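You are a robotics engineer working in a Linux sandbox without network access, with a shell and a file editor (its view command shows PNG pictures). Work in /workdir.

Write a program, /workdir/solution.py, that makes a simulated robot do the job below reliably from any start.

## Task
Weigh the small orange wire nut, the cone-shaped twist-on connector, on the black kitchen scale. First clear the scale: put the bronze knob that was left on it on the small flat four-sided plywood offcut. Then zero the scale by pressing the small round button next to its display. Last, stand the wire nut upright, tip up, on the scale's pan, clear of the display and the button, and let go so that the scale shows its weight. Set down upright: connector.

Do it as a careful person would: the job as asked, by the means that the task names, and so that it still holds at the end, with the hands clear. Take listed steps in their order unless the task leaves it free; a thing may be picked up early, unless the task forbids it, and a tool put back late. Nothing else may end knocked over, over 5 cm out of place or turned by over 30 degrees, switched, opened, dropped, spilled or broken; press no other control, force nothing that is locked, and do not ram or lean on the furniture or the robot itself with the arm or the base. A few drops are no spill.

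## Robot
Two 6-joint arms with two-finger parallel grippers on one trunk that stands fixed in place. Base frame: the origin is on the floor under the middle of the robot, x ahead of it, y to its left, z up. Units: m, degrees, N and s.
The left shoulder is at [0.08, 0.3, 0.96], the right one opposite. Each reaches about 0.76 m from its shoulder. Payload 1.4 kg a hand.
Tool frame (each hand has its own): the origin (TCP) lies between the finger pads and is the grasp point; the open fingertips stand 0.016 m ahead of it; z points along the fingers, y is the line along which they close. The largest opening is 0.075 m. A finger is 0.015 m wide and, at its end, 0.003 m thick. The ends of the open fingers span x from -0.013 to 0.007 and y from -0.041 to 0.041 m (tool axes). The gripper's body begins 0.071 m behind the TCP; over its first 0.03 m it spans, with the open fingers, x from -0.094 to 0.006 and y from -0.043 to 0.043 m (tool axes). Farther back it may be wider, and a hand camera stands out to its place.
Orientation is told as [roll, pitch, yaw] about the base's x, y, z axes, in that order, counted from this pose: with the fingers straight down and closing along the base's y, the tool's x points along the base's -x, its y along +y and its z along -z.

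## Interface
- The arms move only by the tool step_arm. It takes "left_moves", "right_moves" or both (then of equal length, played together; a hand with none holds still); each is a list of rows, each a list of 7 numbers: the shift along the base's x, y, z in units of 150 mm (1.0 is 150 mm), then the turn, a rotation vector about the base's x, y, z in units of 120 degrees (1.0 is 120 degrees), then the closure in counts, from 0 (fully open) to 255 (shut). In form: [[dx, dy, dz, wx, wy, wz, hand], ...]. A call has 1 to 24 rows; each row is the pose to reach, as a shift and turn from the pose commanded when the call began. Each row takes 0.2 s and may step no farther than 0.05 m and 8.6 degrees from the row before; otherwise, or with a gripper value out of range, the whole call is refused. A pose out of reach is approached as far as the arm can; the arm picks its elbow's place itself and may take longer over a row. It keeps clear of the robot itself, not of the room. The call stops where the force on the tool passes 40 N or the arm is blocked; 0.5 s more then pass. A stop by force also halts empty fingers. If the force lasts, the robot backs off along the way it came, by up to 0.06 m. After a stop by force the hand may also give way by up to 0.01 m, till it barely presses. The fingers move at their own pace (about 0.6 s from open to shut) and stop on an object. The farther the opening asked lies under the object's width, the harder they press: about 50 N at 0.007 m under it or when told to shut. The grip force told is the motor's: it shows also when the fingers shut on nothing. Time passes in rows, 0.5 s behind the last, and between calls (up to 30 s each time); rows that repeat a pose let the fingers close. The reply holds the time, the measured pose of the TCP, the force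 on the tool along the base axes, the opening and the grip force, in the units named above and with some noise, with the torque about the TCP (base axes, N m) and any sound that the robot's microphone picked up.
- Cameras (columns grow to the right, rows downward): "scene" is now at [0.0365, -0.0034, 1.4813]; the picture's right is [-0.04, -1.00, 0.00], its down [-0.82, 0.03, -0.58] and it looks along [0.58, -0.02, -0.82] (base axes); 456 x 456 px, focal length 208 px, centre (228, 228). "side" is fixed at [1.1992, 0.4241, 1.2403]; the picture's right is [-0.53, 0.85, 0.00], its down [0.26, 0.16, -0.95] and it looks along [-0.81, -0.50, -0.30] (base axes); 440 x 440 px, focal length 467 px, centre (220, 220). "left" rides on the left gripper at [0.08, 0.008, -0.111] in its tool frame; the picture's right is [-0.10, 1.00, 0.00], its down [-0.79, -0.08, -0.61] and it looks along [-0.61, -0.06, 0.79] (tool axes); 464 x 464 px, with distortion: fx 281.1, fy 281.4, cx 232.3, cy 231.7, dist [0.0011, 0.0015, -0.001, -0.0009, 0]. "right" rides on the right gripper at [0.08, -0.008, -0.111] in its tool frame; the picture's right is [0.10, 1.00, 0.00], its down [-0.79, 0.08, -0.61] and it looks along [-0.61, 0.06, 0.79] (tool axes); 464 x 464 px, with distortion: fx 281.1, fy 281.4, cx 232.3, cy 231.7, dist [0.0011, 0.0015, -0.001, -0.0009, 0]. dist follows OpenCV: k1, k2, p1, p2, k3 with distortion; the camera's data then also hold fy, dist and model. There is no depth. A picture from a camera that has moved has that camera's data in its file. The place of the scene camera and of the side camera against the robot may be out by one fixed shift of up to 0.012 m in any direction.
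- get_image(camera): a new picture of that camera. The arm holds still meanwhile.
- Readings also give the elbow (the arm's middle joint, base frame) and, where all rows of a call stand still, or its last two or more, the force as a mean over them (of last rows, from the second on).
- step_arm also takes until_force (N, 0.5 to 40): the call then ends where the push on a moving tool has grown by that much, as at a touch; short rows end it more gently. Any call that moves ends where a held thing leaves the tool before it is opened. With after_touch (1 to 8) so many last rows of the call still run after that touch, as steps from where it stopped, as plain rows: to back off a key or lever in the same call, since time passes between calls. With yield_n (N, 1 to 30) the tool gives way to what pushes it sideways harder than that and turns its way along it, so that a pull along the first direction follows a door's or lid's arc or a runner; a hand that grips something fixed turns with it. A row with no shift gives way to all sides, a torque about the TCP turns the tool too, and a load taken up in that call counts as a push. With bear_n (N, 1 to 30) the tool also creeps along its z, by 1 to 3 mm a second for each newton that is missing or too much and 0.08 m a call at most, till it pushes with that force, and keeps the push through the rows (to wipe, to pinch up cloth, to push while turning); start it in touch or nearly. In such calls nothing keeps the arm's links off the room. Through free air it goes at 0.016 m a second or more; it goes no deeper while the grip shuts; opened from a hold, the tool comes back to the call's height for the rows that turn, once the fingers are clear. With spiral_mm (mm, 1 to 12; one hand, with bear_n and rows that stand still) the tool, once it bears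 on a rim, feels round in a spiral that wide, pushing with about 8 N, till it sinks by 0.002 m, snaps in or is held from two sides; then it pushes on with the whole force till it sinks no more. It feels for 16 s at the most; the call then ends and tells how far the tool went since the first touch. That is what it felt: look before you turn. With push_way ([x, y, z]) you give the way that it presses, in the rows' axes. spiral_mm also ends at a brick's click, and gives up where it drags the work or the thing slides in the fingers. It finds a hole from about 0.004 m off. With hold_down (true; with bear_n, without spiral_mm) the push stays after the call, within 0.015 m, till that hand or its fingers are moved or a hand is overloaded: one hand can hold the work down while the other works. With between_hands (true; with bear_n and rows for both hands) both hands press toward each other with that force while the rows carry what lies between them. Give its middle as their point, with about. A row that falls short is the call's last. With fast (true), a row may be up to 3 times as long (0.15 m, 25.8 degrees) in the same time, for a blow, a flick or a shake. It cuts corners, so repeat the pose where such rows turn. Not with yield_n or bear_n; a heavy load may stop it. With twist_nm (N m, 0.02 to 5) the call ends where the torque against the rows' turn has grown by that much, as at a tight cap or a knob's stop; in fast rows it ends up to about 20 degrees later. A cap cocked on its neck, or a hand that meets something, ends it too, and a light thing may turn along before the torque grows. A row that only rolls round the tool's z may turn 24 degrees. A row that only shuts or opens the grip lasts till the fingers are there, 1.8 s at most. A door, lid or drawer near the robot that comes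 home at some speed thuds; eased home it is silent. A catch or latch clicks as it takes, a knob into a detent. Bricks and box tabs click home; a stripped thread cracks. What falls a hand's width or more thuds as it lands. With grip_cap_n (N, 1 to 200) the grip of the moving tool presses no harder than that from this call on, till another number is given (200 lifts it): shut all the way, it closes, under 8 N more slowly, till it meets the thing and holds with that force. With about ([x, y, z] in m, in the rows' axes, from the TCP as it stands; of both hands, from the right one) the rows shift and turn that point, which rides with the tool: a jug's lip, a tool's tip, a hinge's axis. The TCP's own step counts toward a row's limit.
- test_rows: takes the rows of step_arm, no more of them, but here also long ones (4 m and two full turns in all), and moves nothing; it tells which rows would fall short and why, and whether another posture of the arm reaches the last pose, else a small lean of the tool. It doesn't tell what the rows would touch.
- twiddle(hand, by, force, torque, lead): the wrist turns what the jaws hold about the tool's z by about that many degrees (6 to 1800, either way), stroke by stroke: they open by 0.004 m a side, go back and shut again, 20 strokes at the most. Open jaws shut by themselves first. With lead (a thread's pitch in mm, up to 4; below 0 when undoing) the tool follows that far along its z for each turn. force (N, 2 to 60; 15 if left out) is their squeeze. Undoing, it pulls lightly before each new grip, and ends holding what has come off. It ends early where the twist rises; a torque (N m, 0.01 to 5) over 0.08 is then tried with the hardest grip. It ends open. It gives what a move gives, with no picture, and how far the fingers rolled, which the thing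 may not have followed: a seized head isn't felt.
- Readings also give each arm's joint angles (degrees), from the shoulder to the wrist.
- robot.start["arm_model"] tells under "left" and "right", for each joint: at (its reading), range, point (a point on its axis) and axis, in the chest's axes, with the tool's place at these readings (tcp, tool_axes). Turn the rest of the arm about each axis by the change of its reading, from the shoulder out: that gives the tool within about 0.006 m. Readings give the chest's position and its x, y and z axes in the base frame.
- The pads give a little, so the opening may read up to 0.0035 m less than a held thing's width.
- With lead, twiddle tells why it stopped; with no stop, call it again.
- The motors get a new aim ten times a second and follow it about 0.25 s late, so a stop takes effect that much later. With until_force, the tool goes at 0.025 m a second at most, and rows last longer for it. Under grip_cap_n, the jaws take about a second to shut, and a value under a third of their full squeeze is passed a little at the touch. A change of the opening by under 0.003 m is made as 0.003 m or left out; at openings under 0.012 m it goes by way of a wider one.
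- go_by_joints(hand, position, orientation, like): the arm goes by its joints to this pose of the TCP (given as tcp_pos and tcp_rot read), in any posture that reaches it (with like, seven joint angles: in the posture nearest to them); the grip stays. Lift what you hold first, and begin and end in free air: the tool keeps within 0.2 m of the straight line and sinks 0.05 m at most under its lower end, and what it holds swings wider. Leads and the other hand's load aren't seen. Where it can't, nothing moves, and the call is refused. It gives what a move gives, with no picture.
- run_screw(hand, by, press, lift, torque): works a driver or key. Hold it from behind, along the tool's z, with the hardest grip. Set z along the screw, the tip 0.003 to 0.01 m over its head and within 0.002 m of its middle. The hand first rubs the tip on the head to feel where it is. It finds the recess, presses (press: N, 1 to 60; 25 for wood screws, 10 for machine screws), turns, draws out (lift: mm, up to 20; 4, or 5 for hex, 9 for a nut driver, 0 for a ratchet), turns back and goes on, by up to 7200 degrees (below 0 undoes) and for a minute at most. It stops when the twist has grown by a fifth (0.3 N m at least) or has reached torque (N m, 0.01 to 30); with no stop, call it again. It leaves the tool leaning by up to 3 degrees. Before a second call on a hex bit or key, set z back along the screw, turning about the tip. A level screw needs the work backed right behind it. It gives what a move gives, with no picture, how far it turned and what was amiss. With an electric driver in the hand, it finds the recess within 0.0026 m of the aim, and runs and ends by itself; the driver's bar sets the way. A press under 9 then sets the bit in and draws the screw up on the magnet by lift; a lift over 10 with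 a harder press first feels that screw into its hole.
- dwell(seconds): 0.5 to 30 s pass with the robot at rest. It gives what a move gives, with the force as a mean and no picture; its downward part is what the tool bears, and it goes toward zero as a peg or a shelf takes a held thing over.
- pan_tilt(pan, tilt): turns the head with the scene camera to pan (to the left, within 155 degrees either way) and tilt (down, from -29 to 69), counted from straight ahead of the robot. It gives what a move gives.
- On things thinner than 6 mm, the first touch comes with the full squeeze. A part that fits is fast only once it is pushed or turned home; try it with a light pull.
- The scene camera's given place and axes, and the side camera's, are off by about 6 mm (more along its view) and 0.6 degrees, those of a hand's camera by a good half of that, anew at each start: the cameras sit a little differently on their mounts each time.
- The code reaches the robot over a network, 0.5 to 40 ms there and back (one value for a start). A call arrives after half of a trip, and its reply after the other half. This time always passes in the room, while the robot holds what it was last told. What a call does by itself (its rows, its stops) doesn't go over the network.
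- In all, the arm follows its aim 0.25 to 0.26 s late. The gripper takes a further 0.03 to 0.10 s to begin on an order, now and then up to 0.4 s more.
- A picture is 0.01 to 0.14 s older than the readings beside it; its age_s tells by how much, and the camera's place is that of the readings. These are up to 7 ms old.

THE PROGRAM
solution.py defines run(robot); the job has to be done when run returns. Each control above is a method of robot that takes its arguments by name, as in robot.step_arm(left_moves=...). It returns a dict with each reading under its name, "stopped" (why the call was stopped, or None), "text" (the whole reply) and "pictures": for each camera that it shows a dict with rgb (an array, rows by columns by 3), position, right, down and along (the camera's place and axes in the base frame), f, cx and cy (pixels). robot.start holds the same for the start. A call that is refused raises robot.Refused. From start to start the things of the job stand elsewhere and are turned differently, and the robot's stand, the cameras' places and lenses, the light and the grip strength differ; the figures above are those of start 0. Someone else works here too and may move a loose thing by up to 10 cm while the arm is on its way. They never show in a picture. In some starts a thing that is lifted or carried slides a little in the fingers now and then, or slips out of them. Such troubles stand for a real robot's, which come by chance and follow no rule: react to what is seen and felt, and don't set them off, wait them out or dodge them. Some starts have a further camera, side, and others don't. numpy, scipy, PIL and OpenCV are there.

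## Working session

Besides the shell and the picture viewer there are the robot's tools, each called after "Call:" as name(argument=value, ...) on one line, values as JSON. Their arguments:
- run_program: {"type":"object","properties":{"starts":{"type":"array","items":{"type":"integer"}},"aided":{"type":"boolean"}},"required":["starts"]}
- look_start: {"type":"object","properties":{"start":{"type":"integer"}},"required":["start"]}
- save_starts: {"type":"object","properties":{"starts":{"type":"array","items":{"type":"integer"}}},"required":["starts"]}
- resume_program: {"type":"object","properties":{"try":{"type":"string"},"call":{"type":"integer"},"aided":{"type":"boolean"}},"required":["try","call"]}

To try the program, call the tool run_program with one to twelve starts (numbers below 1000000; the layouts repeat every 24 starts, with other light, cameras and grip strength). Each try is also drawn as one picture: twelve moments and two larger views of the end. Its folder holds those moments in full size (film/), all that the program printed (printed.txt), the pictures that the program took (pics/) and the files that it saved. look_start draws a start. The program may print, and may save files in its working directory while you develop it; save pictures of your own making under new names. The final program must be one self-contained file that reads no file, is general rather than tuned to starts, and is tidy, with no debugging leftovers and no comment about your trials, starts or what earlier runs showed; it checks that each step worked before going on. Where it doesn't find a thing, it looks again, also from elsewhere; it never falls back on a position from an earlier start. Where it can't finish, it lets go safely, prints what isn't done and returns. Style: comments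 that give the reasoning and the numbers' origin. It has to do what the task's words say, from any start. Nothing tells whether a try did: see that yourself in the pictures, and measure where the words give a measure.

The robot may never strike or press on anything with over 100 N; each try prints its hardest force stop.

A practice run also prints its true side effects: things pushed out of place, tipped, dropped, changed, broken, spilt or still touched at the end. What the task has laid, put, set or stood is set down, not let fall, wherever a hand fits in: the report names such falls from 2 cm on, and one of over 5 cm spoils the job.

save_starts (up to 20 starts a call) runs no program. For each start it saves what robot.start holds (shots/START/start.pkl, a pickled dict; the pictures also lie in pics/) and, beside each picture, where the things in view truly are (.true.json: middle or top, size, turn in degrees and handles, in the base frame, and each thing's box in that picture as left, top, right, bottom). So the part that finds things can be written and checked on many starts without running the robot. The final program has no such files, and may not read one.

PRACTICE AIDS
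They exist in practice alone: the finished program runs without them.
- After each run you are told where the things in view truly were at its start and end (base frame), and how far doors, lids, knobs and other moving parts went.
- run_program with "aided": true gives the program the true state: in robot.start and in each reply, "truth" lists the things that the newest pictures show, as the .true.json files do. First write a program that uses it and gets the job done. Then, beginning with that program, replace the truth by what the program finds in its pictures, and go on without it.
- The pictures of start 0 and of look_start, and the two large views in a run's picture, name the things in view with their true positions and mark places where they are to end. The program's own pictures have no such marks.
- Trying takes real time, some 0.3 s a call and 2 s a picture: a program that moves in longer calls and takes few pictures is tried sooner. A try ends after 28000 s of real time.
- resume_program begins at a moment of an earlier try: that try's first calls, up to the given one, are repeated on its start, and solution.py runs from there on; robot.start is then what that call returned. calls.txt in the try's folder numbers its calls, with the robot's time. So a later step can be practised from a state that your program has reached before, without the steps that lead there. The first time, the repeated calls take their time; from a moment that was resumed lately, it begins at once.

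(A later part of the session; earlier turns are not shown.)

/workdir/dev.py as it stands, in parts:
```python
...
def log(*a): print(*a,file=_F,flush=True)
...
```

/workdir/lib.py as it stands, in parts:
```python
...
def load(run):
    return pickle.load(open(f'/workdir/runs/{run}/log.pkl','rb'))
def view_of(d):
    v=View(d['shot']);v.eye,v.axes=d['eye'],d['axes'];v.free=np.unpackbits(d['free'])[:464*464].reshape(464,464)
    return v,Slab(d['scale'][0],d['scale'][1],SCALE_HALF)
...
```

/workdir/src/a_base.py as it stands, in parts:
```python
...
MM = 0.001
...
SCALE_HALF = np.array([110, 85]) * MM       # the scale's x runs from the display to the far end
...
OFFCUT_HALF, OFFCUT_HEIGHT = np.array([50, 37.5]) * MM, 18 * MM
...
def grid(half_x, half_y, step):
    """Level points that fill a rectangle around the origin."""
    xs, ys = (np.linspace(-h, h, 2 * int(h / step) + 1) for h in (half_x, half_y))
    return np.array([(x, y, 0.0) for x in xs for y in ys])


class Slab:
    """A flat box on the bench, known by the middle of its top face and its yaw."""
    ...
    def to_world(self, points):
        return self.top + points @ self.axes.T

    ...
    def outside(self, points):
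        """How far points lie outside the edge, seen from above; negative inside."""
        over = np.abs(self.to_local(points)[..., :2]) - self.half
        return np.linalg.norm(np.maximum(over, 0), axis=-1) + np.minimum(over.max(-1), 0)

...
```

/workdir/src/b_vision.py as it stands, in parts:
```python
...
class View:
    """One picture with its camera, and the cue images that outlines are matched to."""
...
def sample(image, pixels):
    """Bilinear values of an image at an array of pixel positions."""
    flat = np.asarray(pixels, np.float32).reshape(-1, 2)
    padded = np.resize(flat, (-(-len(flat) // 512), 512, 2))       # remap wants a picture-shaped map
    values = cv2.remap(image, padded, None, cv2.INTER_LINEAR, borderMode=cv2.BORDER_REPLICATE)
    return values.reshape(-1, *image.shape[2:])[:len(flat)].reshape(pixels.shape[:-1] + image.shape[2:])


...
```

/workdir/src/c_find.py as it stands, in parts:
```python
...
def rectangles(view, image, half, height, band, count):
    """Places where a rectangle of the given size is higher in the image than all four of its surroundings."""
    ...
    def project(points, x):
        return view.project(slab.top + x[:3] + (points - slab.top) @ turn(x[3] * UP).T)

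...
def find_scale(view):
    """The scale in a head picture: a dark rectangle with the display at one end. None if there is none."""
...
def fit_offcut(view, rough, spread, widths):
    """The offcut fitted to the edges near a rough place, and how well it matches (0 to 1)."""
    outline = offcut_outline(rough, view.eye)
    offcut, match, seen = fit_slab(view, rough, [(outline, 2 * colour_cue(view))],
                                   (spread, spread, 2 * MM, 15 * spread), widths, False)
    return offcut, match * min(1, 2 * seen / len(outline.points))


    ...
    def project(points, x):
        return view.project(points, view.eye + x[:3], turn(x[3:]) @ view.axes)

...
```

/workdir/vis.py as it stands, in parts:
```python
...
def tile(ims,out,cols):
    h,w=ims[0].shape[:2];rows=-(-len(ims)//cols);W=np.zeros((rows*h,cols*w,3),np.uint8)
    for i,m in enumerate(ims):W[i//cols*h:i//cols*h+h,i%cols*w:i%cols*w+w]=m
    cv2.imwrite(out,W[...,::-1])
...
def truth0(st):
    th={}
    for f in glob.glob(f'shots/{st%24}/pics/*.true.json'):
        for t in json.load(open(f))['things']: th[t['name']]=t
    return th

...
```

```bash
cd /workdir && cat src/e_job.py
```

```text
# ---------------------------------------------------------------- the job

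class Thing:
    """A loose thing: its shape, the cue that shows it best, and the ways to take it."""

    def __init__(self, name, profile, cue, hold, openings, tilts):
        self.name, self.profile, self.cue = name, profile, cue
        self.hold, self.openings, self.tilts = hold, openings, tilts


THE_KNOB = Thing("knob", KNOB, colour_cue, 24 * MM, (40 * MM,), (0,))
THE_NUT = Thing("wire nut", NUT, nut_cue, 21 * MM, (34 * MM, 25 * MM), (0, 15, 30, 40))
PAD = np.array([0, 0, 6]) * MM          # where a thing is held, in tool axes: 10 mm behind the fingertips
FINGERTIP = np.array([7, 0, 16]) * MM   # the lowest corner of the shut fingers
HOVER = 38 * MM                         # this far above a grasp, the whole hand passes over knob and nut
MATCH = 0.4
NEAR_PAN = np.array([-35, -40, 0]) * MM  # a place on the pan that both arms reach


def lifted(position, axes, height):
    """A hand's place raised, and drawn back a little so that the elbow needn't stretch for it."""
    return position + height * (UP - 0.4 * unit(axes[:, 2] * [1, 1, 0]))


class Load:
    """A thing in a hand, with its foot and axis in tool axes."""

    def __init__(self, arm, thing, foot, axis):
        position, axes = arm.pose()
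        self.arm, self.thing = arm, thing
        # The pads bring it into the middle and square to them.
        self.foot, self.axis = (foot - position) @ axes * [1, 0, 1], unit(axis @ axes * [1, 0, 1])

    def held(self):
        return self.arm.gap > 4 * MM

    def where(self):
        position, axes = self.arm.pose()
        return position + axes @ self.foot, axes @ self.axis

    def check(self, view):
        """Notice if it has slid in the fingers."""
        (foot, axis), (position, axes) = self.where(), self.arm.pose()
        foot, match = track_turned(view, self.thing.profile, axis, foot, 8 * MM, self.thing.cue(view))
        if match > MATCH - 0.05:
            self.foot = (foot - position) @ axes * [1, 0, 1]


class Job:
    def __init__(self, robot):
        self.robot = robot
        self.left, self.right = self.arms = Arm(robot, "left"), Arm(robot, "right")
        self.scale = self.offcut = self.head_view = None
        for arm in self.arms:
            arm.calibrate_lens(robot.start["pictures"][arm.side])
            raised = arm.pose()[0] + [-0.01, 0, 0.1]
            arm.anchor(arm.joints_for(raised, arm.facing(raised, 10))[0])

    # -- the room

    def park(self, arm):
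        """Out of the head camera's way, clear of everything on the bench."""
        place = np.array([0.42, 0.47 * arm.sign, 1.05])
        if np.linalg.norm(arm.pose()[0] - place) > 0.05:
            arm.move(place, arm.facing(place, 25), 0.035)

    def survey(self):
        for arm in self.arms:
            self.park(arm)
        for pan, tilt in ((0, 45), (12, 52), (-12, 38)):
            self.robot.pan_tilt(pan=pan, tilt=tilt)
            self.head_view = View(self.robot.get_image(camera="scene")["pictures"]["scene"])
            self.scale = find_scale(self.head_view)
            if self.scale:
                return
        raise Failure("the scale is nowhere to be seen")

    def slabs(self):
        return [slab for slab in (self.scale, self.offcut) if slab]

    def on_ground(self, points):
        """The points put down on what lies under them."""
        height = self.scale.top[2] - SCALE_HEIGHT
        for slab in self.slabs():
            height = np.where(slab.outside(points) < 0, slab.top[2], height)
        return points + (height - points[..., 2])[..., None] * UP

    def clearance(self, points):
        bench = self.scale.top[2] - SCALE_HEIGHT
        return min(points[:, 2].min() - bench, *(slab.distance(points).min() for slab in self.slabs()))

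    def cheapest(self, arm, options, limit):
        """The best of (cost, position, axes, gap, ...), counting tight room and a stretched elbow as costs.

        None if nothing costs less than the limit.
        """
        rated, best = [], None
        for option in options:
            cost, position, axes, gap = option[:4]
            room = self.clearance(position + arm.hull(gap) @ axes.T)
            rated.append((cost + (max(0, 7 * MM - room) / (3 * MM)) ** 2, option))
        for cost, option in sorted(rated, key=lambda item: item[0]):
            if cost >= limit:
                break
            joints, miss = arm.joints_for(*option[1:3])
            cost += (max(0, 50 - joints[ELBOW]) / 14) ** 2
            if miss < 0.1 * MM and cost < limit:
                best, limit = option[1:], cost
        return best

    # -- looking

    def overlook(self, arm, point, swing=0):
        """A hand picture from where all within 13 cm of the point shows below the fingertips."""
        options = []
        for pitch, back in product(range(40, 62, 3), (0.125, 0.15, 0.18)):
            axes = arm.facing(point, pitch, 0, swing)
            position = point - back * unit(axes[:, 2] * [1, 1, 0]) + 0.125 * UP
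            options.append((pitch / 10 + back * 10, position, axes, FULL_GAP))
        plan = self.cheapest(arm, options, 20)
        if not plan:
            raise Failure("the arm can't get near enough for a look")
        arm.move(*plan[:2], 0.03)
        view = arm.look(self.scale, lost=True)
        if view.match < 0.5 and view.seen > 60:     # the links may not have come to rest yet
            self.robot.dwell(seconds=1)
            view = arm.look(self.scale, lost=True)
        return view

    def take_bearings(self, arm):
        if self.overlook(arm, self.scale.top).match < 0.5:
            raise Failure("the scale is not where it was seen")

    def find_offcut(self):
        self.offcut = None
        for rough in offcut_guesses(self.head_view, self.scale):
            view = self.overlook(self.right, rough.top)
            offcut, match = fit_offcut(view, rough, 8 * MM, (6, 4, 3, 2, 1.5, 1, 1, 1))
            if match > MATCH:
                self.offcut = offcut
                return
        raise Failure("the offcut is nowhere to be seen")

    def spot(self, view, thing, around, radius):
        """The best match for the thing within a radius of a point in this picture."""
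        feet = around + grid(radius, radius, 2 * MM)
        feet = self.on_ground(feet[np.linalg.norm(feet - around, axis=1) <= radius])
        cue = thing.cue(view)
        rough = search_turned(view, thing.profile, UP, feet, 1.5 * cv2.GaussianBlur(cue, (0, 0), 1))
        return max((fit_turned(view, thing.profile, UP, foot, (5 * MM, 5 * MM, 3 * MM), cue) for foot in rough[:6]),
                   key=lambda fit: fit[1])

    def find(self, arm, thing, around):
        for swing in (0, 20, -20):
            foot, match = self.spot(self.overlook(arm, around, swing), thing, around, 0.135)
            if match > MATCH:
                return foot
        raise Failure(f"the {thing.name} is nowhere to be seen")

    def track(self, arm, thing, foot):
        view = arm.look(self.scale)
        foot, match = track_turned(view, thing.profile, UP, foot, 12 * MM, thing.cue(view))
        return foot if match > MATCH - 0.05 else None

    # -- handling

    def plan_grasp(self, arm, thing, foot, limit):
        foot, options = self.on_ground(foot), []
        for pitch, tilt, swing in product(range(38, 72, 2), thing.tilts, (0, 20, -20)):
            if tilt < pitch - 20:
                roll = arm.sign * np.degrees(np.arcsin(np.sin(np.radians(tilt)) / np.sin(np.radians(pitch))))
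                axes = arm.facing(foot, pitch, roll, swing)
                for higher, gap in product((0, 3, 6), thing.openings):
                    cost = abs(pitch - 48) / 20 + tilt / 8 + abs(swing) / 20 + higher / 4 + (gap < thing.openings[0])
                    options.append((cost, foot + (thing.hold + higher * MM) * UP - axes @ PAD, axes, gap))
        plan = self.cheapest(arm, options, limit)
        return plan and (plan[0] - foot, *plan[1:])

    def close_in(self, arm, thing, foot, offset, axes, heights):
        """Come down to foot + offset by stages, following the thing. None if it's no longer there."""
        for height in heights:
            arm.reach(lifted(foot + offset, axes, height), axes, 0.02 if height >= HOVER else 0.008,
                      within=2 * MM + height / 8, tries=3)
            foot = self.track(arm, thing, foot)
            if foot is None:
                self.withdraw(arm)
                break
            if height == heights[-1] and np.linalg.norm(lifted(foot + offset, axes, height) - arm.pose()[0]) < 3 * MM:
                break
        return foot

    def withdraw(self, arm):
        position, axes = arm.pose()
        arm.move(lifted(position, axes, 0.045), axes, 0.012)

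    def pick(self, arm, thing, foot, plan):
        """The load in the hand, or None if the thing wasn't caught."""
        offset, axes, gap = plan
        arm.grip(gap)
        foot = self.close_in(arm, thing, foot, offset, axes, (HOVER, 12 * MM, 0, 0, 0))
        if foot is None:
            return None
        arm.grip(0)
        load = Load(arm, thing, foot, UP)
        if load.held():
            return load
        self.release(arm)
        return None

    def plan_place(self, load, spots):
        options = []
        for (cost, spot), pitch in product(spots, range(34, 64, 2)):
            axes = load.arm.facing(spot, pitch)
            lean = np.degrees(np.arccos(min(1, axes[2] @ load.axis)))
            options.append((cost + (lean / 5) ** 2, spot - axes @ load.foot, axes, 30 * MM, spot))
        plan = self.cheapest(load.arm, options, 40)
        if not plan:
            raise Failure(f"the place for the {load.thing.name} is out of reach")
        return plan[3], plan[1]

    def carry(self, load, spot, axes):
        """Bring a load over a spot, low enough not to fall far. Returns a picture from there; None if it got lost."""
        arm, level = load.arm, self.scale.top[2] + 14 * MM
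        for place, turned in ((load.where()[0], arm.pose()[1]), (spot, axes)):
            arm.reach(lifted(place - turned @ load.foot, turned, level - place[2]), turned, 0.012, within=4 * MM, tries=3)
            if not load.held():
                return None
            view = arm.look(self.scale)
            load.check(view)
        return view

    def set_down(self, load, spot, axes):
        """The soft arm, aimed 3 mm too low, presses with about 1 N: the thing stands before it's let go."""
        load.arm.reach(spot - axes @ load.foot + 4 * MM * UP, axes, 0.005, within=2.5 * MM, tries=3)
        load.arm.reach(spot - axes @ load.foot - 3 * MM * UP, axes, 0.003, tries=2)

    def release(self, arm):
        arm.grip(34 * MM)
        self.withdraw(arm)

    def drag_knob(self, foot):
        """Pull a knob that is too far to be gripped nearer, with the flat of a finger on its top."""
        for arm in sorted(self.arms, key=lambda arm: np.linalg.norm(foot - arm.pivots[0])):
            options = []
            for pitch, depth in product((70, 74, 78), (8 * MM, 12 * MM)):
                axes = arm.facing(foot, pitch, 74 * arm.sign)
                options.append(((depth - 8 * MM) / (4 * MM) + (78 - pitch) / 16,
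                                foot + 33 * MM * UP - depth * axes[:, 2], axes, 0))
            plan = self.cheapest(arm, options, 15)
            if plan:
                break
        else:
            raise Failure("the knob is out of reach")
        offset, axes = plan[0] - foot, plan[1]
        if arm is self.left:
            self.park(self.right)
            self.take_bearings(arm)
        arm.grip(0)
        foot = self.close_in(arm, THE_KNOB, foot, offset, axes, (HOVER, 8 * MM, 8 * MM, 8 * MM))
        if foot is not None:
            pressed, way = foot + offset - 9 * MM * UP, self.scale.to_world(NEAR_PAN) - foot
            way = unit(way * [1, 1, 0]) * min(np.linalg.norm(way), 0.1)
            arm.reach(pressed, axes, 0.004, tries=2)
            arm.move(pressed + way, axes, 0.005)
            self.withdraw(arm)
        if arm is self.left:
            self.overlook(arm, self.scale.top)
            self.park(arm)

    # -- the three steps

    def clear_scale(self):
        arm = self.right
        self.survey()
        self.take_bearings(arm)
        self.find_offcut()
        around = self.scale.top
        for _ in range(8):
            foot = self.find(arm, THE_KNOB, around)
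            if self.offcut.outside(foot) < -KNOB[0, 1]:
                return
            around = self.scale.top if self.scale.outside(foot) < 0 else foot
            plan = self.plan_grasp(arm, THE_KNOB, foot, 4)
            if not plan:
                self.drag_knob(foot)
                continue
            load = self.pick(arm, THE_KNOB, foot, plan)
            if not load:
                continue
            spot, axes = self.plan_place(load, [(0, self.offcut.top)])
            view = self.carry(load, spot, axes)
            if view:
                offcut, match = fit_offcut(view, self.offcut, 6 * MM, (6, 4, 3, 2, 1.5, 1, 1, 1))
                if match > MATCH:
                    self.offcut = offcut
                self.set_down(load, self.offcut.top, axes)
            around = self.on_ground(arm.pose()[0])
            self.release(arm)
        raise Failure("the knob could not be brought over")

    def tare(self):
        arm, button = self.right, self.scale.to_world(BUTTON_AT)
        self.take_bearings(arm)
        options = [(abs(pitch - 36) / 10, lifted(button - axes @ FINGERTIP, axes, 0.03), axes, 0)
                   for pitch in range(30, 56, 2) for axes in [arm.facing(button, pitch)]]
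        plan = self.cheapest(arm, options, 10)
        if not plan:
            raise Failure("the button is out of reach")
        axes = plan[1]
        touch = button - axes @ FINGERTIP
        arm.grip(0)
        arm.move(*plan[:2])
        for depth in (4 * MM, 9 * MM, 15 * MM):
            for _ in range(2):
                arm.look(self.scale)
                arm.reach(touch + 12 * MM * UP, axes, 0.006, within=2.5 * MM, tries=3)
            arm.move(touch - depth * UP, axes, 0.003)
            clicked = "click" in arm.reply["text"]
            arm.move(*plan[:2], 0.01)
            if clicked:
                return
        raise Failure("the button did not click")

    def weigh(self):
        arm = self.left
        self.survey()
        self.take_bearings(arm)
        guesses = nut_guesses(self.head_view, self.scale)
        if not guesses:
            raise Failure("the wire nut is nowhere to be seen")
        around, pan = guesses[0], Slab(self.scale.to_world(PAN_AT), self.scale.yaw, PAN_HALF)
        spots = [((np.linalg.norm(at) / (30 * MM)) ** 2, pan.to_world(at)) for at in grid(45 * MM, 45 * MM, 15 * MM)]
        for _ in range(8):
            around = foot = self.find(arm, THE_NUT, around)
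            if pan.outside(foot) < -15 * MM:
                return
            plan = self.plan_grasp(arm, THE_NUT, foot, 15)
            if not plan:
                raise Failure("the wire nut is out of reach")
            load = self.pick(arm, THE_NUT, foot, plan)
            if not load:
                continue
            spot, axes = self.plan_place(load, spots)
            if self.carry(load, spot, axes):
                self.set_down(load, spot, axes)
            around = self.on_ground(arm.pose()[0])
            self.release(arm)
        raise Failure("the wire nut could not be stood on the pan")


def run(robot):
    job = Job(robot)
    try:
        job.clear_scale()
        job.tare()
        job.weigh()
    except Failure as why:
        print("Not done:", why)
    for arm in job.arms:
        job.park(arm)
```

```bash
cd /workdir && cat dev.py lib.py res.py show.py && ls && ls runs | tail -40
```

```text
# ======================= development only =======================
import pickle as _pk, time as _tm
np.set_printoptions(suppress=True,linewidth=220,precision=1)
_LOG=[];_J=[];_F=open('dev.txt','w');_S=[None]
def log(*a): print(*a,file=_F,flush=True)
_NM={'bronze cabinet knob':'knob','wire connector':'nut','plywood offcut':'offcut','kitchen scale':'scale'}
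class _Spy:
    def __init__(s,r): s._r=r;s.start=r.start;s.Refused=r.Refused;s.n=0;s.truth={};s.fresh=set();_S[0]=s
    def __getattr__(s,name):
        f=getattr(s._r,name)
        def g(**k):
            r=f(**k);s.n+=1
            if r.get('truth'):s.fresh=set()
            for t in r.get('truth') or []:
                n=_NM.get(t['name'])
                if n:
                    s.fresh.add(n);o=s.truth.get(n);s.truth[n]=t
                    if o is None or np.linalg.norm(np.subtract(o['centre'],t['centre']))>.0025 or abs(o['tilt']-t['tilt'])>3:log('  TRUTH',s.n,n,np.array(t['centre'])*1e3,'tilt',t['tilt'],'yaw',t['yaw'])
            snd=[l for l in r['text'].split('\n') if any(w in l.lower() for w in('sound','heard','short','reach','microph','left the','slip'))]
            if r.get('stopped') or snd: log('  !! call',s.n,name,r.get('stopped'),snd)
            if name=='get_image':_LOG.append(dict(n=s.n,cam=k['camera'],shot=r['pictures'][k['camera']],truth=r.get('truth'),marks=[],fits=[]))
            return r
        return g
_look=Arm.look
def _look2(s,scale,lost=False):
    v=_look(s,scale,lost);p,a=s.pose();pr,ar,_=s.forward(s.joints);_S.append(scale)
    _LOG[-1].update(eye=v.eye,axes=v.axes,free=np.packbits(v.free),tool=(p,a),gap=s.gap,scale=(scale.top,scale.yaw))
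    _LOG[-1]['marks'].append(v.project(np.concatenate([o.points for o in scale_outlines(scale,v.eye)])))
    log('look',s.robot.n,s.side[0],'tcp',p*1e3,'corr',(p-pr)*1e3,np.degrees(turn_between(ar,a)),'m %.2f n %d'%(v.match,v.seen),'gap %.1f'%(s.gap*1e3))
    return v
Arm.look=_look2
_play=Arm.play
def _play2(s,path,**k):
    q0,a0=s.joints,s.aim_joints;r=_play(s,path,**k);_J.append(dict(n=s.robot.n,side=s.side,q0=q0,a0=a0,path=np.array(path),q=s.joints,F=s.reply[s.side+'_contact_force'],gap=s.gap,t=s.reply['t']));return r
Arm.play=_play2
_E=[];_move=Arm.move
def _move2(s,p,a,*x,**k):
    r=_move(s,p,a,*x,**k);_E.append(np.round((s.pose()[0]-p)*1e3).astype(int));return r
Arm.move=_move2
_reach=Arm.reach
def _reach2(s,p,a,*x,**k):
    _E.clear();r=_reach(s,p,a,*x,**k)
    log('reach',s.robot.n,s.side[0],p*1e3,'err',*_E,'elbow %.0f'%s.joints[2],'Fz',s.reply[s.side+'_contact_force'][2],'gap %.1f'%(s.gap*1e3));return r
Arm.reach=_reach2
def _err(name,point,up=0):
    s=_S[0]
    if name not in s.truth or 'scale' not in s.truth:return ''
    sc=_S[-1];t=s.truth[name]
    return 'ERR %s%s'%(sc.to_local(point+up)*1e3-(np.array(t['centre'])-s.truth['scale']['centre']-[0,0,.009])*1e3,'' if name in s.fresh else ' (old)')
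def _note(kind,view,profile,axis,foot,m):
    name='knob' if profile is KNOB else 'nut'
    _LOG[-1]['marks'].append(view.project(foot+turned_outline(profile,foot,axis,view.eye).points));_LOG[-1]['fits'].append((kind,name,foot,axis,m))
    log('  ',kind,name,foot*1e3,'m %.2f'%m,_err(name,foot,axis*profile[-1,0]/2))
_track=track_turned
def track_turned(view,profile,axis,foot,*a):
    r=_track(view,profile,axis,foot,*a);_note('track',view,profile,axis,*r[:2]);return r
_fo=fit_offcut
def fit_offcut(view,*a):
    o,m=_fo(view,*a)
    if view.free.mean()<.9:
        _LOG[-1]['marks'].append(view.project(offcut_outline(o,view.eye).points));log('   offcut',o.top*1e3,'yaw %.1f m %.2f'%(o.yaw,m),_err('offcut',o.top,-.009*UP))
    return o,m
def _wrap(name,after=None,before=None):
    f=getattr(Job,name)
    def g(s,*a,**k):
        if before:log('==',name,before(s,*a,**k))
        r=f(s,*a,**k)
        if after:after(s,r,*a,**k)
        return r
    setattr(Job,name,g)
def _ang(a):return 'pitch %.0f beta %.0f'%(np.degrees(np.arccos(-a[2,2])),np.degrees(np.arcsin(a[2,1])))
for _n in('clear_scale','tare','weigh','drag_knob','release','pick','carry'):_wrap(_n,before=lambda *a,**k:'')
_wrap('survey',lambda s,r:log('== survey',s.scale.top*1e3,'%.1f'%s.scale.yaw))
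_wrap('spot',lambda s,r,v,th,*a:_note('spot',v,th.profile,UP,*r))
_wrap('plan_grasp',lambda s,r,arm,*a:log('== plan',arm.side,r and (r[0]*1e3,_ang(r[1]),r[2])))
_wrap('plan_place',lambda s,r,load,*a:log('== place',load.arm.side,_ang(r[1]),r[0]*1e3))
_run=run
def run(robot):
    t=_tm.time()
    try: _run(_Spy(robot))
    finally: _pk.dump(_LOG,open('log.pkl','wb'));_pk.dump(_J,open('joints.pkl','wb'));log('cpu',_tm.process_time(),'wall',_tm.time()-t)
import pickle,time,sys,glob
for _f in sorted(glob.glob('/workdir/src/[a-y]_*.py')):exec(compile(open(_f).read(),_f,'exec'))
from vis import truth,tile,free_mask,truth0
np.set_printoptions(suppress=True,linewidth=200,precision=1)
def load(run):
    return pickle.load(open(f'/workdir/runs/{run}/log.pkl','rb'))
def view_of(d):
    v=View(d['shot']);v.eye,v.axes=d['eye'],d['axes'];v.free=np.unpackbits(d['free'])[:464*464].reshape(464,464)
    return v,Slab(d['scale'][0],d['scale'][1],SCALE_HALF)
class _R: pass
def arms(st=0):
    r=_R();r.start=pickle.load(open(f'/workdir/shots/{st}/start.pkl','rb'));return Arm(r,'left'),Arm(r,'right')
import sys,re,glob,os,pickle,numpy as np
# one line per try: events and the last truths
for d in sorted(glob.glob('runs/%s_*'%sys.argv[1]),key=lambda s:int(s.split('start')[1])):
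    L=open(d+'/dev.txt').read().split('\n');ev=[];last={}
    for l in L:
        m=re.match(r'  TRUTH (\d+) (\w+) (\[.*\]) tilt (\S+)',l)
        if m:last[m[2]]=(m[3],m[4])
        if l.startswith('== ') and l.split()[1] in('pick','drag_knob','tare','carry'):ev.append(l.split()[1][0])
        if '!!' in l and 'click' not in l:ev.append('<'+l.strip()[3:70]+'>')
        if 'click' in l:ev.append('*')
        m=re.match(r'   (track|spot) (\w+) .* m (\S+)',l)
        if m and float(m[3])<.42:ev.append('(%s%s %s)'%(m[1][0],m[2][0],m[3]))
    print(d[5:],''.join(ev),'| tilt',[last.get(k,('',''))[1] for k in('knob','nut')],open(d+'/printed.txt').read().strip()[:200],L[-2][:9] if L[-2].startswith('cpu') else '')
import sys,pickle,numpy as np,cv2
from vis import tile
# show.py rundir cols size [call numbers...]   (hand pictures upright, middle part)
L=pickle.load(open(sys.argv[1]+'/log.pkl','rb'));cols=int(sys.argv[2]);size=int(sys.argv[3]);want=[int(a) for a in sys.argv[4:] if a.isdigit()];full='full' in sys.argv;raw='raw' in sys.argv;zoom='zoom' in sys.argv
ims=[]
for d in L:
    if want and d['n'] not in want:continue
    if not want and d['cam']=='scene':continue
    rgb=d['shot']['rgb'];hand=d['cam'] in('left','right')
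    w=rgb.shape[0] if full or not hand else 150 if zoom else 300;c=np.array([232,(190 if zoom else 150) if hand and not full else 232]);s=size/w;g=-1 if hand else 1
    M=np.array([[g*s,0,size/2-g*s*c[0]],[0,g*s,size/2-g*s*c[1]]])
    im=cv2.warpAffine((255*(rgb/255.)**.8).astype(np.uint8),M,(size,size),flags=cv2.INTER_CUBIC)
    for k,m in enumerate([] if raw else d['marks']):
        for p in m@M[:,:2].T+M[:,2]:
            if abs(p).max()<3e3:cv2.circle(im,tuple(np.round(p).astype(int)),0,(0,255,0) if k==0 else (0,255,255),-1)
    cv2.putText(im,str(d['n']),(3,14),0,.5,(255,255,0));ims.append(im)
tile(ims,'/workdir/v/m.png',cols)
__pycache__
build.sh
cal.pkl
dev.py
exp0.py
exp1.py
exp2.py
exp3.py
exp4.py
explib.py
kin.py
lib.py
mont.py
pics
poses.pkl
res.py
runs
scenes.pkl
shots
show.py
solution.py
src
start0
summ.py
t1.py
t10.py
t11.py
t12.py
t13.py
t14.py
t15.py
t16.py
t17.py
t18.py
t19.py
t2.py
t20.py
t3.py
t4.py
t5.py
t6.py
t7.py
t8.py
t9.py
v
vis.py
003_start0
004_start0
004_start13
004_start18
004_start3
004_start7
005_start1
005_start4
006_start0
007_start4
008_start13
009_start0
009_start1
009_start4
010_start0
011_start2
011_start3
011_start5
011_start6
011_start7
011_start8
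012_start10
012_start11
012_start12
012_start13
012_start14
012_start15
012_start16
012_start17
012_start18
012_start19
012_start20
012_start9
```

```bash
cd /workdir && cat vis.py && python -c "
import pickle
S=pickle.load(open('scenes.pkl','rb'));print(type(S),len(S));s=S[0];print(type(s), s.keys() if hasattr(s,'keys') else [type(x) for x in s])
" && cat runs/012_start14/dev.txt | head -20 && cat runs/012_start12/dev.txt | head -20 && cat runs/012_start17/dev.txt | head -30
```

```text
import numpy as np, cv2, pickle, glob
from scipy.spatial.transform import Rotation as Rot
from scipy import ndimage as ndi
R0=np.diag([-1.,1,-1])
def rv(v): return Rot.from_rotvec(v).as_matrix()
def rd(r,h): return np.array(r[h+'_tcp_pos']),Rot.from_euler('xyz',r[h+'_tcp_rot'],degrees=True).as_matrix()@R0
class Cam:
    def __init__(s,p):
        s.rgb=p['rgb'];s.c=np.array(p['position'],float)
        s.R=Rot.from_matrix(np.array([p['right'],p['down'],p['along']]).T).as_matrix()
        s.f=np.array([p['f'],p.get('fy',p['f'])]);s.pp=np.array([p['cx'],p['cy']]);s.k=np.array(p.get('dist',np.zeros(5)))
    def proj(s,P,R=None,c=None):
        R=s.R if R is None else R;c=s.c if c is None else c
        q=(P-c)@R; z=np.maximum(q[...,2],1e-3); x=q[...,0]/z;y=q[...,1]/z
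        r2=np.minimum(x*x+y*y,3);k1,k2,p1,p2,k3=s.k;g=1+k1*r2+k2*r2*r2
        xx=np.clip(x,-2,2);yy=np.clip(y,-2,2)
        return np.stack([x*g+2*p1*xx*yy+p2*(r2+2*xx*xx),y*g+p1*(r2+2*yy*yy)+2*p2*xx*yy],-1)*s.f+s.pp-.5
    def ray(s,uv,R=None):
        R=s.R if R is None else R
        K=np.array([[s.f[0],0,s.pp[0]-.5],[0,s.f[1],s.pp[1]-.5],[0,0,1]])
        n=cv2.undistortPoints(np.array(uv,float).reshape(-1,1,2),K,s.k.astype(float)).reshape(-1,2)
        return np.c_[n,np.ones(len(n))]@R.T
def samp(img,uv):
    return ndi.map_coordinates(img,[uv[...,1],uv[...,0]],order=1,mode='nearest')
def rrect(hx,hy,r,ds):
    P=[];N=[]
    for k,(sx,sy) in enumerate(((1,1),(-1,1),(-1,-1),(1,-1))):
        c=np.array([sx*(hx-r),sy*(hy-r)])
        if r>0:
            for a in (np.arange(6)+.5)/6*np.pi/2+k*np.pi/2:
                n=np.array([np.cos(a),np.sin(a)]);P.append(c+r*n);N.append(n)
        a=(k+1)*np.pi/2;n=np.array([np.cos(a),np.sin(a)]);t=np.array([-n[1],n[0]])
        L=2*((hx-r) if k%2==0 else (hy-r))
        for u in (np.arange(ds[k%2])+.5)/ds[k%2]:
            P.append(c+r*n+t*L*(u if r>0 else .06+.88*u));N.append(n)
    return np.array(P),np.array(N)
PAR=dict(r=.016,t=.006,dx=-.086,dy=0,dhx=.014,dhy=.03,br=.009,hx=.11,hy=.085,bias=0.)
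def scale_model(S,c,par=PAR):
    P,N=rrect(par['hx'],par['hy'],par['r'],(24,18))
    P=np.c_[P,np.zeros(len(P))]+S;N=np.c_[N,np.zeros(len(N))]
    near=((c-P)*N).sum(1)>0
    P[near,2]-=par['t']
    D,M=rrect(par['dhx'],par['dhy'],0,(6,12))
    D=np.c_[D+[par['dx'],par['dy']],np.zeros(len(D))]+S;M=np.c_[M,np.zeros(len(M))]
    kind=np.r_[near*1,np.full(len(D),2)]
    return np.r_[P,D],np.r_[N,-M],kind
def img_normals(cam,P,N,R,c):
    T=np.cross(N,[0,0,1.])
    u=cam.proj(P,R,c);t=cam.proj(P+1e-4*T,R,c)-u;o=cam.proj(P+1e-4*N,R,c)-u
    n=np.c_[t[:,1],-t[:,0]];n/=np.linalg.norm(n,axis=1)[:,None]+1e-12
    n*=np.sign((n*o).sum(1))[:,None]
    return u,n
def edges(g,u,n,L):
    s=np.arange(-L-1,L+1.01,.5);t=np.c_[-n[:,1],n[:,0]]
    pr=sum(samp(g,u[:,None]+s[None,:,None]*n[:,None]+k*t[:,None]) for k in(-1,0,1))/3
    d=(pr[:,2:]-pr[:,:-2]);s=s[1:-1]
    i=np.argmax(d[:,1:-1],1)+1;a=np.arange(len(u))
    y0,y1,y2=d[a,i-1],d[a,i],d[a,i+1]
    ok=(y1>=y0)&(y1>=y2)
    off=s[i]+.5*np.clip(.5*(y0-y2)/np.minimum(y0-2*y1+y2,-1e-6),-1,1)
    return off,np.where(ok,y1,0)
def grip_mask(ims):
    a=np.array([cv2.GaussianBlur(i.astype(np.float32).max(2),(0,0),1) for i in ims])
    m=(np.median(a,0)<95)
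    m[:170]=0
    return m
def free_mask(h):
    m=np.ones((464,464),np.uint8)
    polys={'right':[[(150,172),(165,180),(158,330),(305,330),(292,190),(312,188),(450,335),(464,464),(0,464),(0,310)]],
           'left':[[(150,197),(170,197),(172,345),(315,345),(300,185),(320,183),(464,330),(464,464),(0,464),(15,345)]]}
    cv2.fillPoly(m,[np.array(p) for p in polys[h]],0)
    m=cv2.erode(m,np.ones((13,13),np.uint8));m[:4]=0;m[:,:4]=0;m[:,-4:]=0
    return m
def inside(m,u):
    i=np.clip(np.round(u),0,len(m)-1).astype(int);return m[i[...,1],i[...,0]]>0
def fit_scale(cam,S,mask,R=None,c=None,par=PAR,coarse=True,sig=(.1,.03)):
    g=cv2.GaussianBlur(cam.rgb[...,0].astype(np.float32),(0,0),.7)
    R=cam.R if R is None else R;c=cam.c if c is None else c
    Rp,cp=R,c
    if coarse:
        gb=cv2.GaussianBlur(g,(0,0),2.5);P,N,k=scale_model(S,c,par);best=(-1e9,)
        for roll in np.radians(np.arange(-6,6.1,2)):
            Rr=R@rv([0,0,roll]);u,n=img_normals(cam,P,N,Rr,c)
            A=np.radians(np.arange(-9,9.1,.6));W=np.array([[a,b,0] for a in A for b in A])
            Rs=Rr@Rot.from_rotvec(W).as_matrix()
            U=np.array([cam.proj(P,r,c) for r in Rs])
            sc=(np.clip(samp(gb,U+4*n)-samp(gb,U-4*n),-40,50)*inside(mask,U)).sum(1)
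            if sc.max()>best[0]:best=(sc.max(),Rs[sc.argmax()])
        R=best[1]
    for L in (12,10,8,6,4,3,2,2):
        P,N,k=scale_model(S,c,par);u,n=img_normals(cam,P,N,R,c)
        off,st=edges(g,u,n,L);ok=inside(mask,u)&(st>6)
        tgt=u+off[:,None]*n
        for it in range(3):
            u=cam.proj(P,R,c);e=((tgt-u)*n).sum(1)-par['bias']
            J=np.array([((cam.proj(P,rv(d[:3])@R,c+d[3:])-u)*n).sum(1)/1e-5 for d in np.eye(6)*1e-5]).T
            w=ok/(1+(e/(L/4))**2)/1.0**2
            pr=np.r_[Rot.from_matrix(Rp@R.T).as_rotvec(),cp-c];Wp=np.repeat(1/np.array(sig)**2,3)
            H=J.T@(J*w[:,None])+np.diag(Wp)
            d=np.linalg.solve(H,J.T@(w*e)+Wp*pr);R=rv(d[:3])@R;c=c+d[3:]
    vis=inside(mask,u)
    return dict(R=R,c=c,ok=ok,tgt=tgt,n=n,e=e,k=k,u=u,good=(ok&(abs(e)<1)).sum(),vis=vis.sum(),cov=np.linalg.inv(H))
def draw(cam,f,z=2):
    im=cv2.resize(cam.rgb,None,fx=z,fy=z,interpolation=cv2.INTER_CUBIC).copy()
    for u,o,e in zip(f['u'],f['ok'],f['e']):
        if np.abs(u).max()<1e3: cv2.circle(im,tuple(np.round((u+.5)*z-.5).astype(int)),1,(0,255,0) if o and abs(e)<1 else (255,0,0),-1)
    return im[::-1,::-1]
def tile(ims,out,cols):
    h,w=ims[0].shape[:2];rows=-(-len(ims)//cols);W=np.zeros((rows*h,cols*w,3),np.uint8)
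    for i,m in enumerate(ims):W[i//cols*h:i//cols*h+h,i%cols*w:i%cols*w+w]=m
    cv2.imwrite(out,W[...,::-1])
def truth(r,n):
    for t in r['truth']:
        if t['name']==n:return t
import json
def truth0(st):
    th={}
    for f in glob.glob(f'shots/{st%24}/pics/*.true.json'):
        for t in json.load(open(f))['things']: th[t['name']]=t
    return th

def _mount():
    s=pickle.load(open('shots/0/start.pkl','rb'));M={}
    for h in('left','right'):
        p,R=rd(s,h);cam=Cam(s['pictures'][h]);M[h]=(R.T@cam.R,R.T@(cam.c-p))
    return M
MOUNT=_mount()
def tcp(cam,h):
    R=cam.R@MOUNT[h][0].T;return cam.c-R@MOUNT[h][1],R
<class 'list'> 45
<class 'tuple'> [<class 'int'>, <class 'dict'>, <class 'numpy.ndarray'>, <class 'float'>]
  TRUTH 1 knob [656. -38. 911.] tilt 0 yaw -155.0
  TRUTH 1 offcut [ 571. -350.  889.] tilt 0 yaw -160.0
  TRUTH 1 nut [722. 247. 892.] tilt 0 yaw 108.0
  TRUTH 1 scale [650. -50. 889.] tilt 0 yaw -90.0
== clear_scale 
== survey [636.6 -48.  897.5] -0.0
look 8 r tcp [ 504.1 -108.  1004.3] corr [-16.1  -9.8 -17. ] [-5.2  4.8  1.3] m 0.76 n 158 gap 75.1
cpu 4.4983949 wall 39.31207036972046
  TRUTH 1 knob [619.  -4. 911.] tilt 0 yaw -25.0
  TRUTH 1 offcut [ 598. -257.  889.] tilt 0 yaw 96.0
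  TRUTH 1 nut [614. 156. 892.] tilt 0 yaw 95.0
  TRUTH 1 scale [650.  50. 889.] tilt 0 yaw -90.0
== clear_scale 
== survey [656.2  50.6 888.2] -0.6
look 8 r tcp [ 525.4  -31.4 1002.9] corr [-1.1 -5.7 -9. ] [ 0.9  0.9 -0.7] m 0.72 n 164 gap 74.9
look 10 r tcp [ 480.7 -268.3 1015.1] corr [-3.  -4.  -7.7] [ 1.5  0.4 -0.5] m 0.64 n 35 gap 74.9
   offcut [ 605.4 -262.4  887.6] yaw -89.5 m 0.34 ERR [ 4.6 -6.5 -0.5]
cpu 5.026726391 wall 43.20191764831543
  TRUTH 1 knob [765.  23. 911.] tilt 0 yaw 77.0
  TRUTH 1 offcut [ 630. -139.  889.] tilt 0 yaw 123.0
  TRUTH 1 nut [794. 314. 892.] tilt 0 yaw -121.0
  TRUTH 1 scale [700.  50. 889.] tilt 0 yaw -90.0
== clear_scale 
== survey [716.9  54.9 906. ] 0.3
look 8 r tcp [ 570.6  -32.1 1040.7] corr [11.7 -0.9 10.7] [-0.6 -0.5  2. ] m 0.69 n 164 gap 75.0
look 10 r tcp [ 529.  -172.4 1030.8] corr [10.4  0.4 10.8] [-0.4 -0.4  2.4] m 0.73 n 151 gap 75.0
   offcut [ 648.4 -136.3  905.5] yaw -56.3 m 0.50 ERR [ 0.5 -1.8 -0.5]
look 12 r tcp [ 558.3  -30.5 1029.6] corr [11.7 -1.5 10.6] [-0.5 -0.4  2.2] m 0.72 n 164 gap 75.0
   spot knob [785.   28.6 905.6] m 0.41 ERR [3.  0.3 0.1]
== plan right None
== drag_knob 
cpu 6.677509336 wall 62.66439771652222
```

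```bash
cd /workdir && cat > mkheads.py <<'E'
from lib import *
import re
H=[]
for st,shot,top,yaw in pickle.load(open('scenes.pkl','rb')):H.append((st,shot,'old'))
for d in sorted(glob.glob('runs/*/log.pkl')):
    st=int(d.split('start')[1].split('/')[0])
    try:L=pickle.load(open(d,'rb'))
    except Exception as e:print(d,e);continue
    if int(d[5:8])<9:continue
    s=[x for x in L if x['cam']=='scene']
    if s:H.append((st,s[0]['shot'],d[5:8]))
out=[]
for st,shot,src in H:
    v=View(shot);sc=find_scale(v)
    if sc is None:print('no scale',st,src);continue
    out.append((st,shot,sc.top,sc.yaw,src))
pickle.dump(out,open('heads.pkl','wb'));print(len(out),[(o[0],o[4]) for o in out])
ims=[]
for st,shot,top,yaw,src in out:
    t=truth0(st);v=View(shot);p=np.array(t['plywood offcut']['centre'])-t['kitchen scale']['centre']+top
    u=v.project(p);M=np.array([[2.5,0,60-2.5*u[0]],[0,2.5,60-2.5*u[1]]])
    im=cv2.warpAffine(shot['rgb'],M,(120,120),flags=cv2.INTER_CUBIC);cv2.putText(im,str(st),(2,12),0,.4,(255,255,0));ims.append(im)
tile(ims,'v/m.png',10)
E
python mkheads.py
```

```text
66 [(0, 'old'), (1, 'old'), (2, 'old'), (3, 'old'), (4, 'old'), (5, 'old'), (6, 'old'), (7, 'old'), (8, 'old'), (9, 'old'), (10, 'old'), (11, 'old'), (12, 'old'), (13, 'old'), (14, 'old'), (15, 'old'), (16, 'old'), (17, 'old'), (18, 'old'), (19, 'old'), (20, 'old'), (21, 'old'), (22, 'old'), (23, 'old'), (24, 'old'), (25, 'old'), (26, 'old'), (27, 'old'), (28, 'old'), (29, 'old'), (30, 'old'), (31, 'old'), (32, 'old'), (33, 'old'), (34, 'old'), (35, 'old'), (36, 'old'), (37, 'old'), (38, 'old'), (39, 'old'), (0, 'old'), (3, 'old'), (7, 'old'), (13, 'old'), (18, 'old'), (0, '009'), (1, '009'), (4, '009'), (2, '011'), (3, '011'), (5, '011'), (6, '011'), (7, '011'), (8, '011'), (10, '012'), (11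, '012'), (12, '012'), (13, '012'), (14, '012'), (15, '012'), (16, '012'), (17, '012'), (18, '012'), (19, '012'), (20, '012'), (9, '012')]
```

View /workdir/v/m.png

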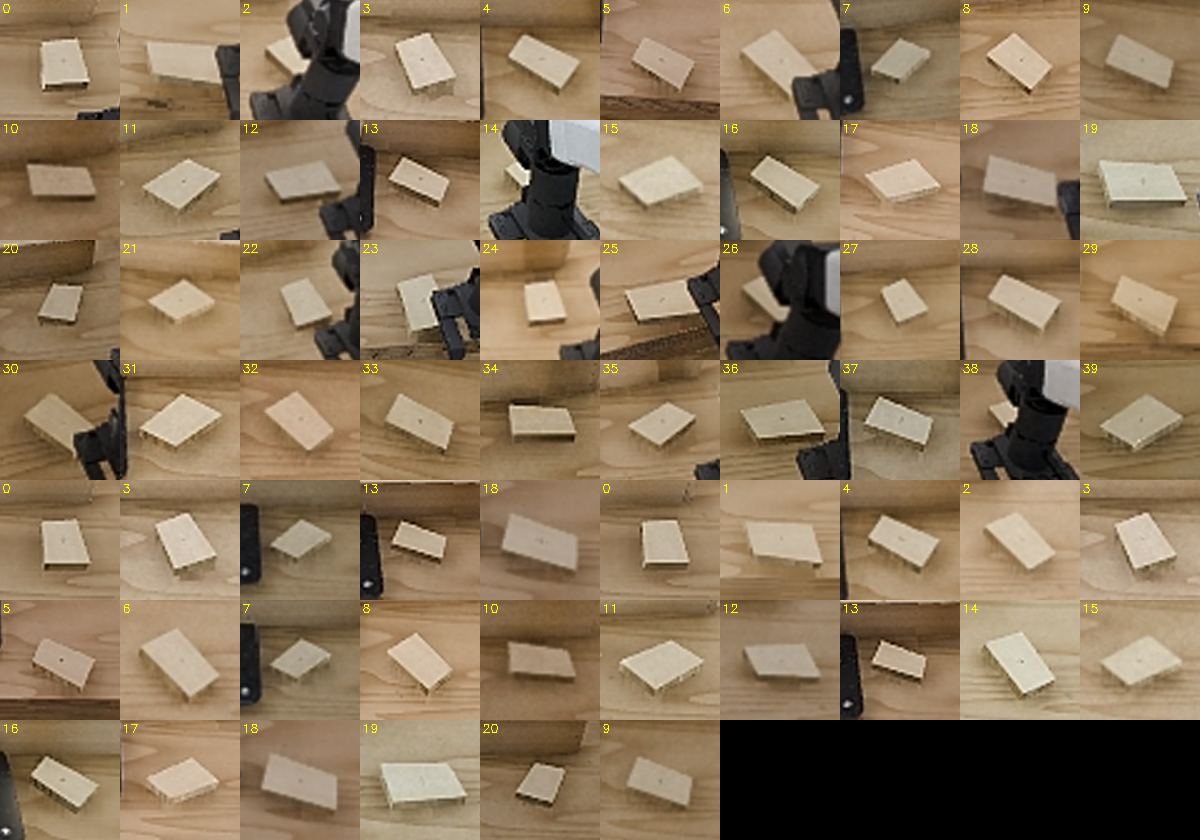

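```bash
cd /workdir && cat > t21.py <<'E'
from lib import *
H=pickle.load(open('heads.pkl','rb'))
for st,shot,top,yaw,src in H[40:]:
    t=truth0(st);view=View(shot);scale=Slab(top,yaw,SCALE_HALF);p=np.array(t['plywood offcut']['centre'])-t['kitchen scale']['centre']+top
    pale=np.log(view.rgb[...,1]+10);row=[];T=None
    for k,(contrast,rough) in enumerate(rectangles(view,pale,OFFCUT_HALF,top[2],8*MM,8)):
        o,m=fit_offcut(view,rough,5*MM,(1,1,.7,.7))
        mot=sample(pale,view.project(o.to_world(grid(*(OFFCUT_HALF-8*MM),4*MM)))).std()
        s=m+.5*min(contrast,.3)-max(0,mot-.08)
        if np.linalg.norm((o.top-p)[:2])<.03:T='rank %d c %.2f m %.2f mot %.2f s %.2f err %s dyaw %.1f'%(k,contrast,m,mot,s,(o.top-p)*1e3,(o.yaw-t['plywood offcut']['yaw']+45)%90-45)
        elif scale.outside(o.top)>0:row.append((round(s,2),round(float(contrast),2),round(m,2)))
    print(st,src,T,'| false',[tuple(map(float,r)) for r in sorted(row)[::-1][:2]])
E
python t21.py
```

```text
0 old rank 1 c 0.37 m 0.56 mot 0.06 s 0.71 err [-1.2 -2.2 -0. ] dyaw -0.8 | false [(0.46, 0.52, 0.31), (0.08, 0.2, 0.19)]
3 old rank 0 c 0.26 m 0.55 mot 0.05 s 0.68 err [ 3.2 -3.5 -0.2] dyaw 1.2 | false [(0.4, 0.2, 0.3), (0.21, 0.17, 0.23)]
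7 old rank 0 c 0.32 m 0.49 mot 0.06 s 0.64 err [ 8.6 -0.2 -0.1] dyaw -9.3 | false [(0.37, 0.19, 0.27), (0.28, 0.18, 0.29)]
13 old rank 0 c 0.41 m 0.74 mot 0.07 s 0.89 err [3.4 0.3 0.5] dyaw 0.5 | false [(0.18, 0.19, 0.37), (0.03, 0.26, 0.2)]
18 old rank 2 c 0.23 m 0.56 mot 0.03 s 0.68 err [-2.1  0.4 -0.1] dyaw -5.4 | false [(0.61, 0.19, 0.51), (0.34, 0.16, 0.36)]
0 009 rank 1 c 0.37 m 0.58 mot 0.08 s 0.73 err [-0.5 -2.1 -0. ] dyaw -0.9 | false [(0.25, 0.33, 0.19), (0.16, 0.14, 0.2)]
1 009 rank 3 c 0.22 m 0.50 mot 0.06 s 0.61 err [-1.3 -4.2 -0.1] dyaw -0.5 | false [(0.25, 0.24, 0.17), (0.17, 0.18, 0.21)]
4 009 rank 1 c 0.43 m 0.60 mot 0.05 s 0.75 err [ 4.1 -3.7 -0.2] dyaw -2.1 | false [(0.31, 0.61, 0.23), (0.24, 0.17, 0.22)]
2 011 rank 7 c 0.16 m 0.50 mot 0.02 s 0.58 err [ 3.6 -2.   0.1] dyaw -5.8 | false [(0.2, 0.31, 0.24), (0.12, 0.22, 0.14)]
3 011 rank 3 c 0.26 m 0.56 mot 0.05 s 0.69 err [ 3.  -3.2 -0.1] dyaw 1.2 | false [(0.17, 0.23, 0.19), (0.12, 0.18, 0.28)]
5 011 rank 5 c 0.20 m 0.59 mot 0.07 s 0.69 err [-2.  -3.1 -0.1] dyaw -1.3 | false [(0.38, 0.22, 0.3), (0.21, 0.16, 0.2)]
6 011 rank 3 c 0.19 m 0.45 mot 0.04 s 0.54 err [-0.7  1.4 -0.3] dyaw -5.2 | false [(0.08, 0.32, 0.22), (0.06, 0.23, 0.2)]
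7 011 rank 1 c 0.33 m 0.51 mot 0.04 s 0.66 err [ 7.5 -0.3  0.1] dyaw -5.3 | false [(0.14, 0.44, 0.18), (0.13, 0.21, 0.26)]
8 011 rank 4 c 0.22 m 0.45 mot 0.04 s 0.56 err [0.4 1.7 0. ] dyaw -6.1 | false [(0.07, 0.22, 0.2), (0.03, 0.26, 0.25)]
10 012 rank 1 c 0.41 m 0.72 mot 0.07 s 0.87 err [ 2.9 -0.2  0.3] dyaw 1.3 | false [(0.3, 0.42, 0.22), (0.15, 0.23, 0.29)]
11 012 rank 3 c 0.26 m 0.57 mot 0.05 s 0.70 err [-2.1 -2.3 -0.1] dyaw -1.6 | false [(0.09, 0.22, 0.21), (0.05, 0.27, 0.2)]
12 012 rank 4 c 0.23 m 0.55 mot 0.05 s 0.67 err [ 1.4 -1.9 -0.1] dyaw -4.9 | false [(0.32, 0.21, 0.21), (0.24, 0.18, 0.21)]
13 012 rank 0 c 0.42 m 0.74 mot 0.07 s 0.89 err [3.4 0.1 0.6] dyaw 0.4 | false [(0.33, 0.27, 0.2), (0.29, 0.19, 0.45)]
14 012 None | false [(0.3, 0.45, 0.27), (0.02, 0.32, 0.18)]
15 012 rank 5 c 0.19 m 0.56 mot 0.06 s 0.66 err [-1.7 -2.  -0.1] dyaw -1.1 | false [(0.28, 0.19, 0.2), (0.17, 0.16, 0.15)]
16 012 rank 1 c 0.39 m 0.58 mot 0.06 s 0.73 err [ 0.8 -4.7  0.1] dyaw -3.6 | false [(0.24, 0.42, 0.22), (0.2, 0.24, 0.28)]
17 012 rank 3 c 0.21 m 0.64 mot 0.02 s 0.74 err [ 3.4 -5.3 -0.1] dyaw 1.2 | false [(0.33, 0.24, 0.22), (0.25, 0.2, 0.38)]
18 012 rank 4 c 0.23 m 0.53 mot 0.05 s 0.65 err [-3.3  0.8 -0. ] dyaw -6.3 | false [(0.22, 0.31, 0.25), (0.21, 0.64, 0.21)]
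19 012 rank 3 c 0.22 m 0.50 mot 0.03 s 0.61 err [ 0.3 -1.7 -0.1] dyaw -5.4 | false [(0.25, 0.38, 0.1), (0.22, 0.26, 0.23)]
20 012 rank 1 c 0.38 m 0.59 mot 0.07 s 0.74 err [ 0.2 -2.8 -0.2] dyaw -4.6 | false [(0.46, 0.65, 0.31), (0.18, 0.18, 0.2)]
9 012 rank 4 c 0.21 m 0.55 mot 0.04 s 0.65 err [-1.3  1.8 -0.1] dyaw -6.2 | false [(0.45, 0.5, 0.3), (0.15, 0.33, 0.25)]
```

```bash
cd /workdir && cat > t22.py <<'E'
from lib import *
ims=[]
for run in ['009_start0','009_start4','011_start2','011_start6','011_start7','012_start12','012_start17','012_start18']:
    st=int(run.split('start')[1]);t=truth0(st);L=load(run)
    d=[x for x in L if x['cam']=='right'][1];v,sc=view_of(d)
    o=Slab(sc.to_world(np.array(t['plywood offcut']['centre'])-t['kitchen scale']['centre']),t['plywood offcut']['yaw']+sc.yaw,OFFCUT_HALF)
    g=np.stack(np.meshgrid(np.arange(-75,75,.5),-np.arange(-75,75,.5)),-1)*MM;P=o.to_world(np.concatenate([g,0*g[...,:1]],-1))
    im=sample(d['shot']['rgb'],v.project(P)).copy();cv2.rectangle(im,(50,75),(250,225),(0,255,0),1);cv2.putText(im,run,(2,12),0,.4,(255,255,0));ims.append(im)
print(t['plywood offcut'])
tile(ims,'v/m.png',4)
E
python t22.py
```

```text
{'name': 'plywood offcut', 'centre': [0.545, -0.218, 0.889], 'size': [0.1, 0.075, 0.018], 'yaw': -109.0, 'tilt': 0, 'foot_top_z': [0.88, 0.898]}
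```

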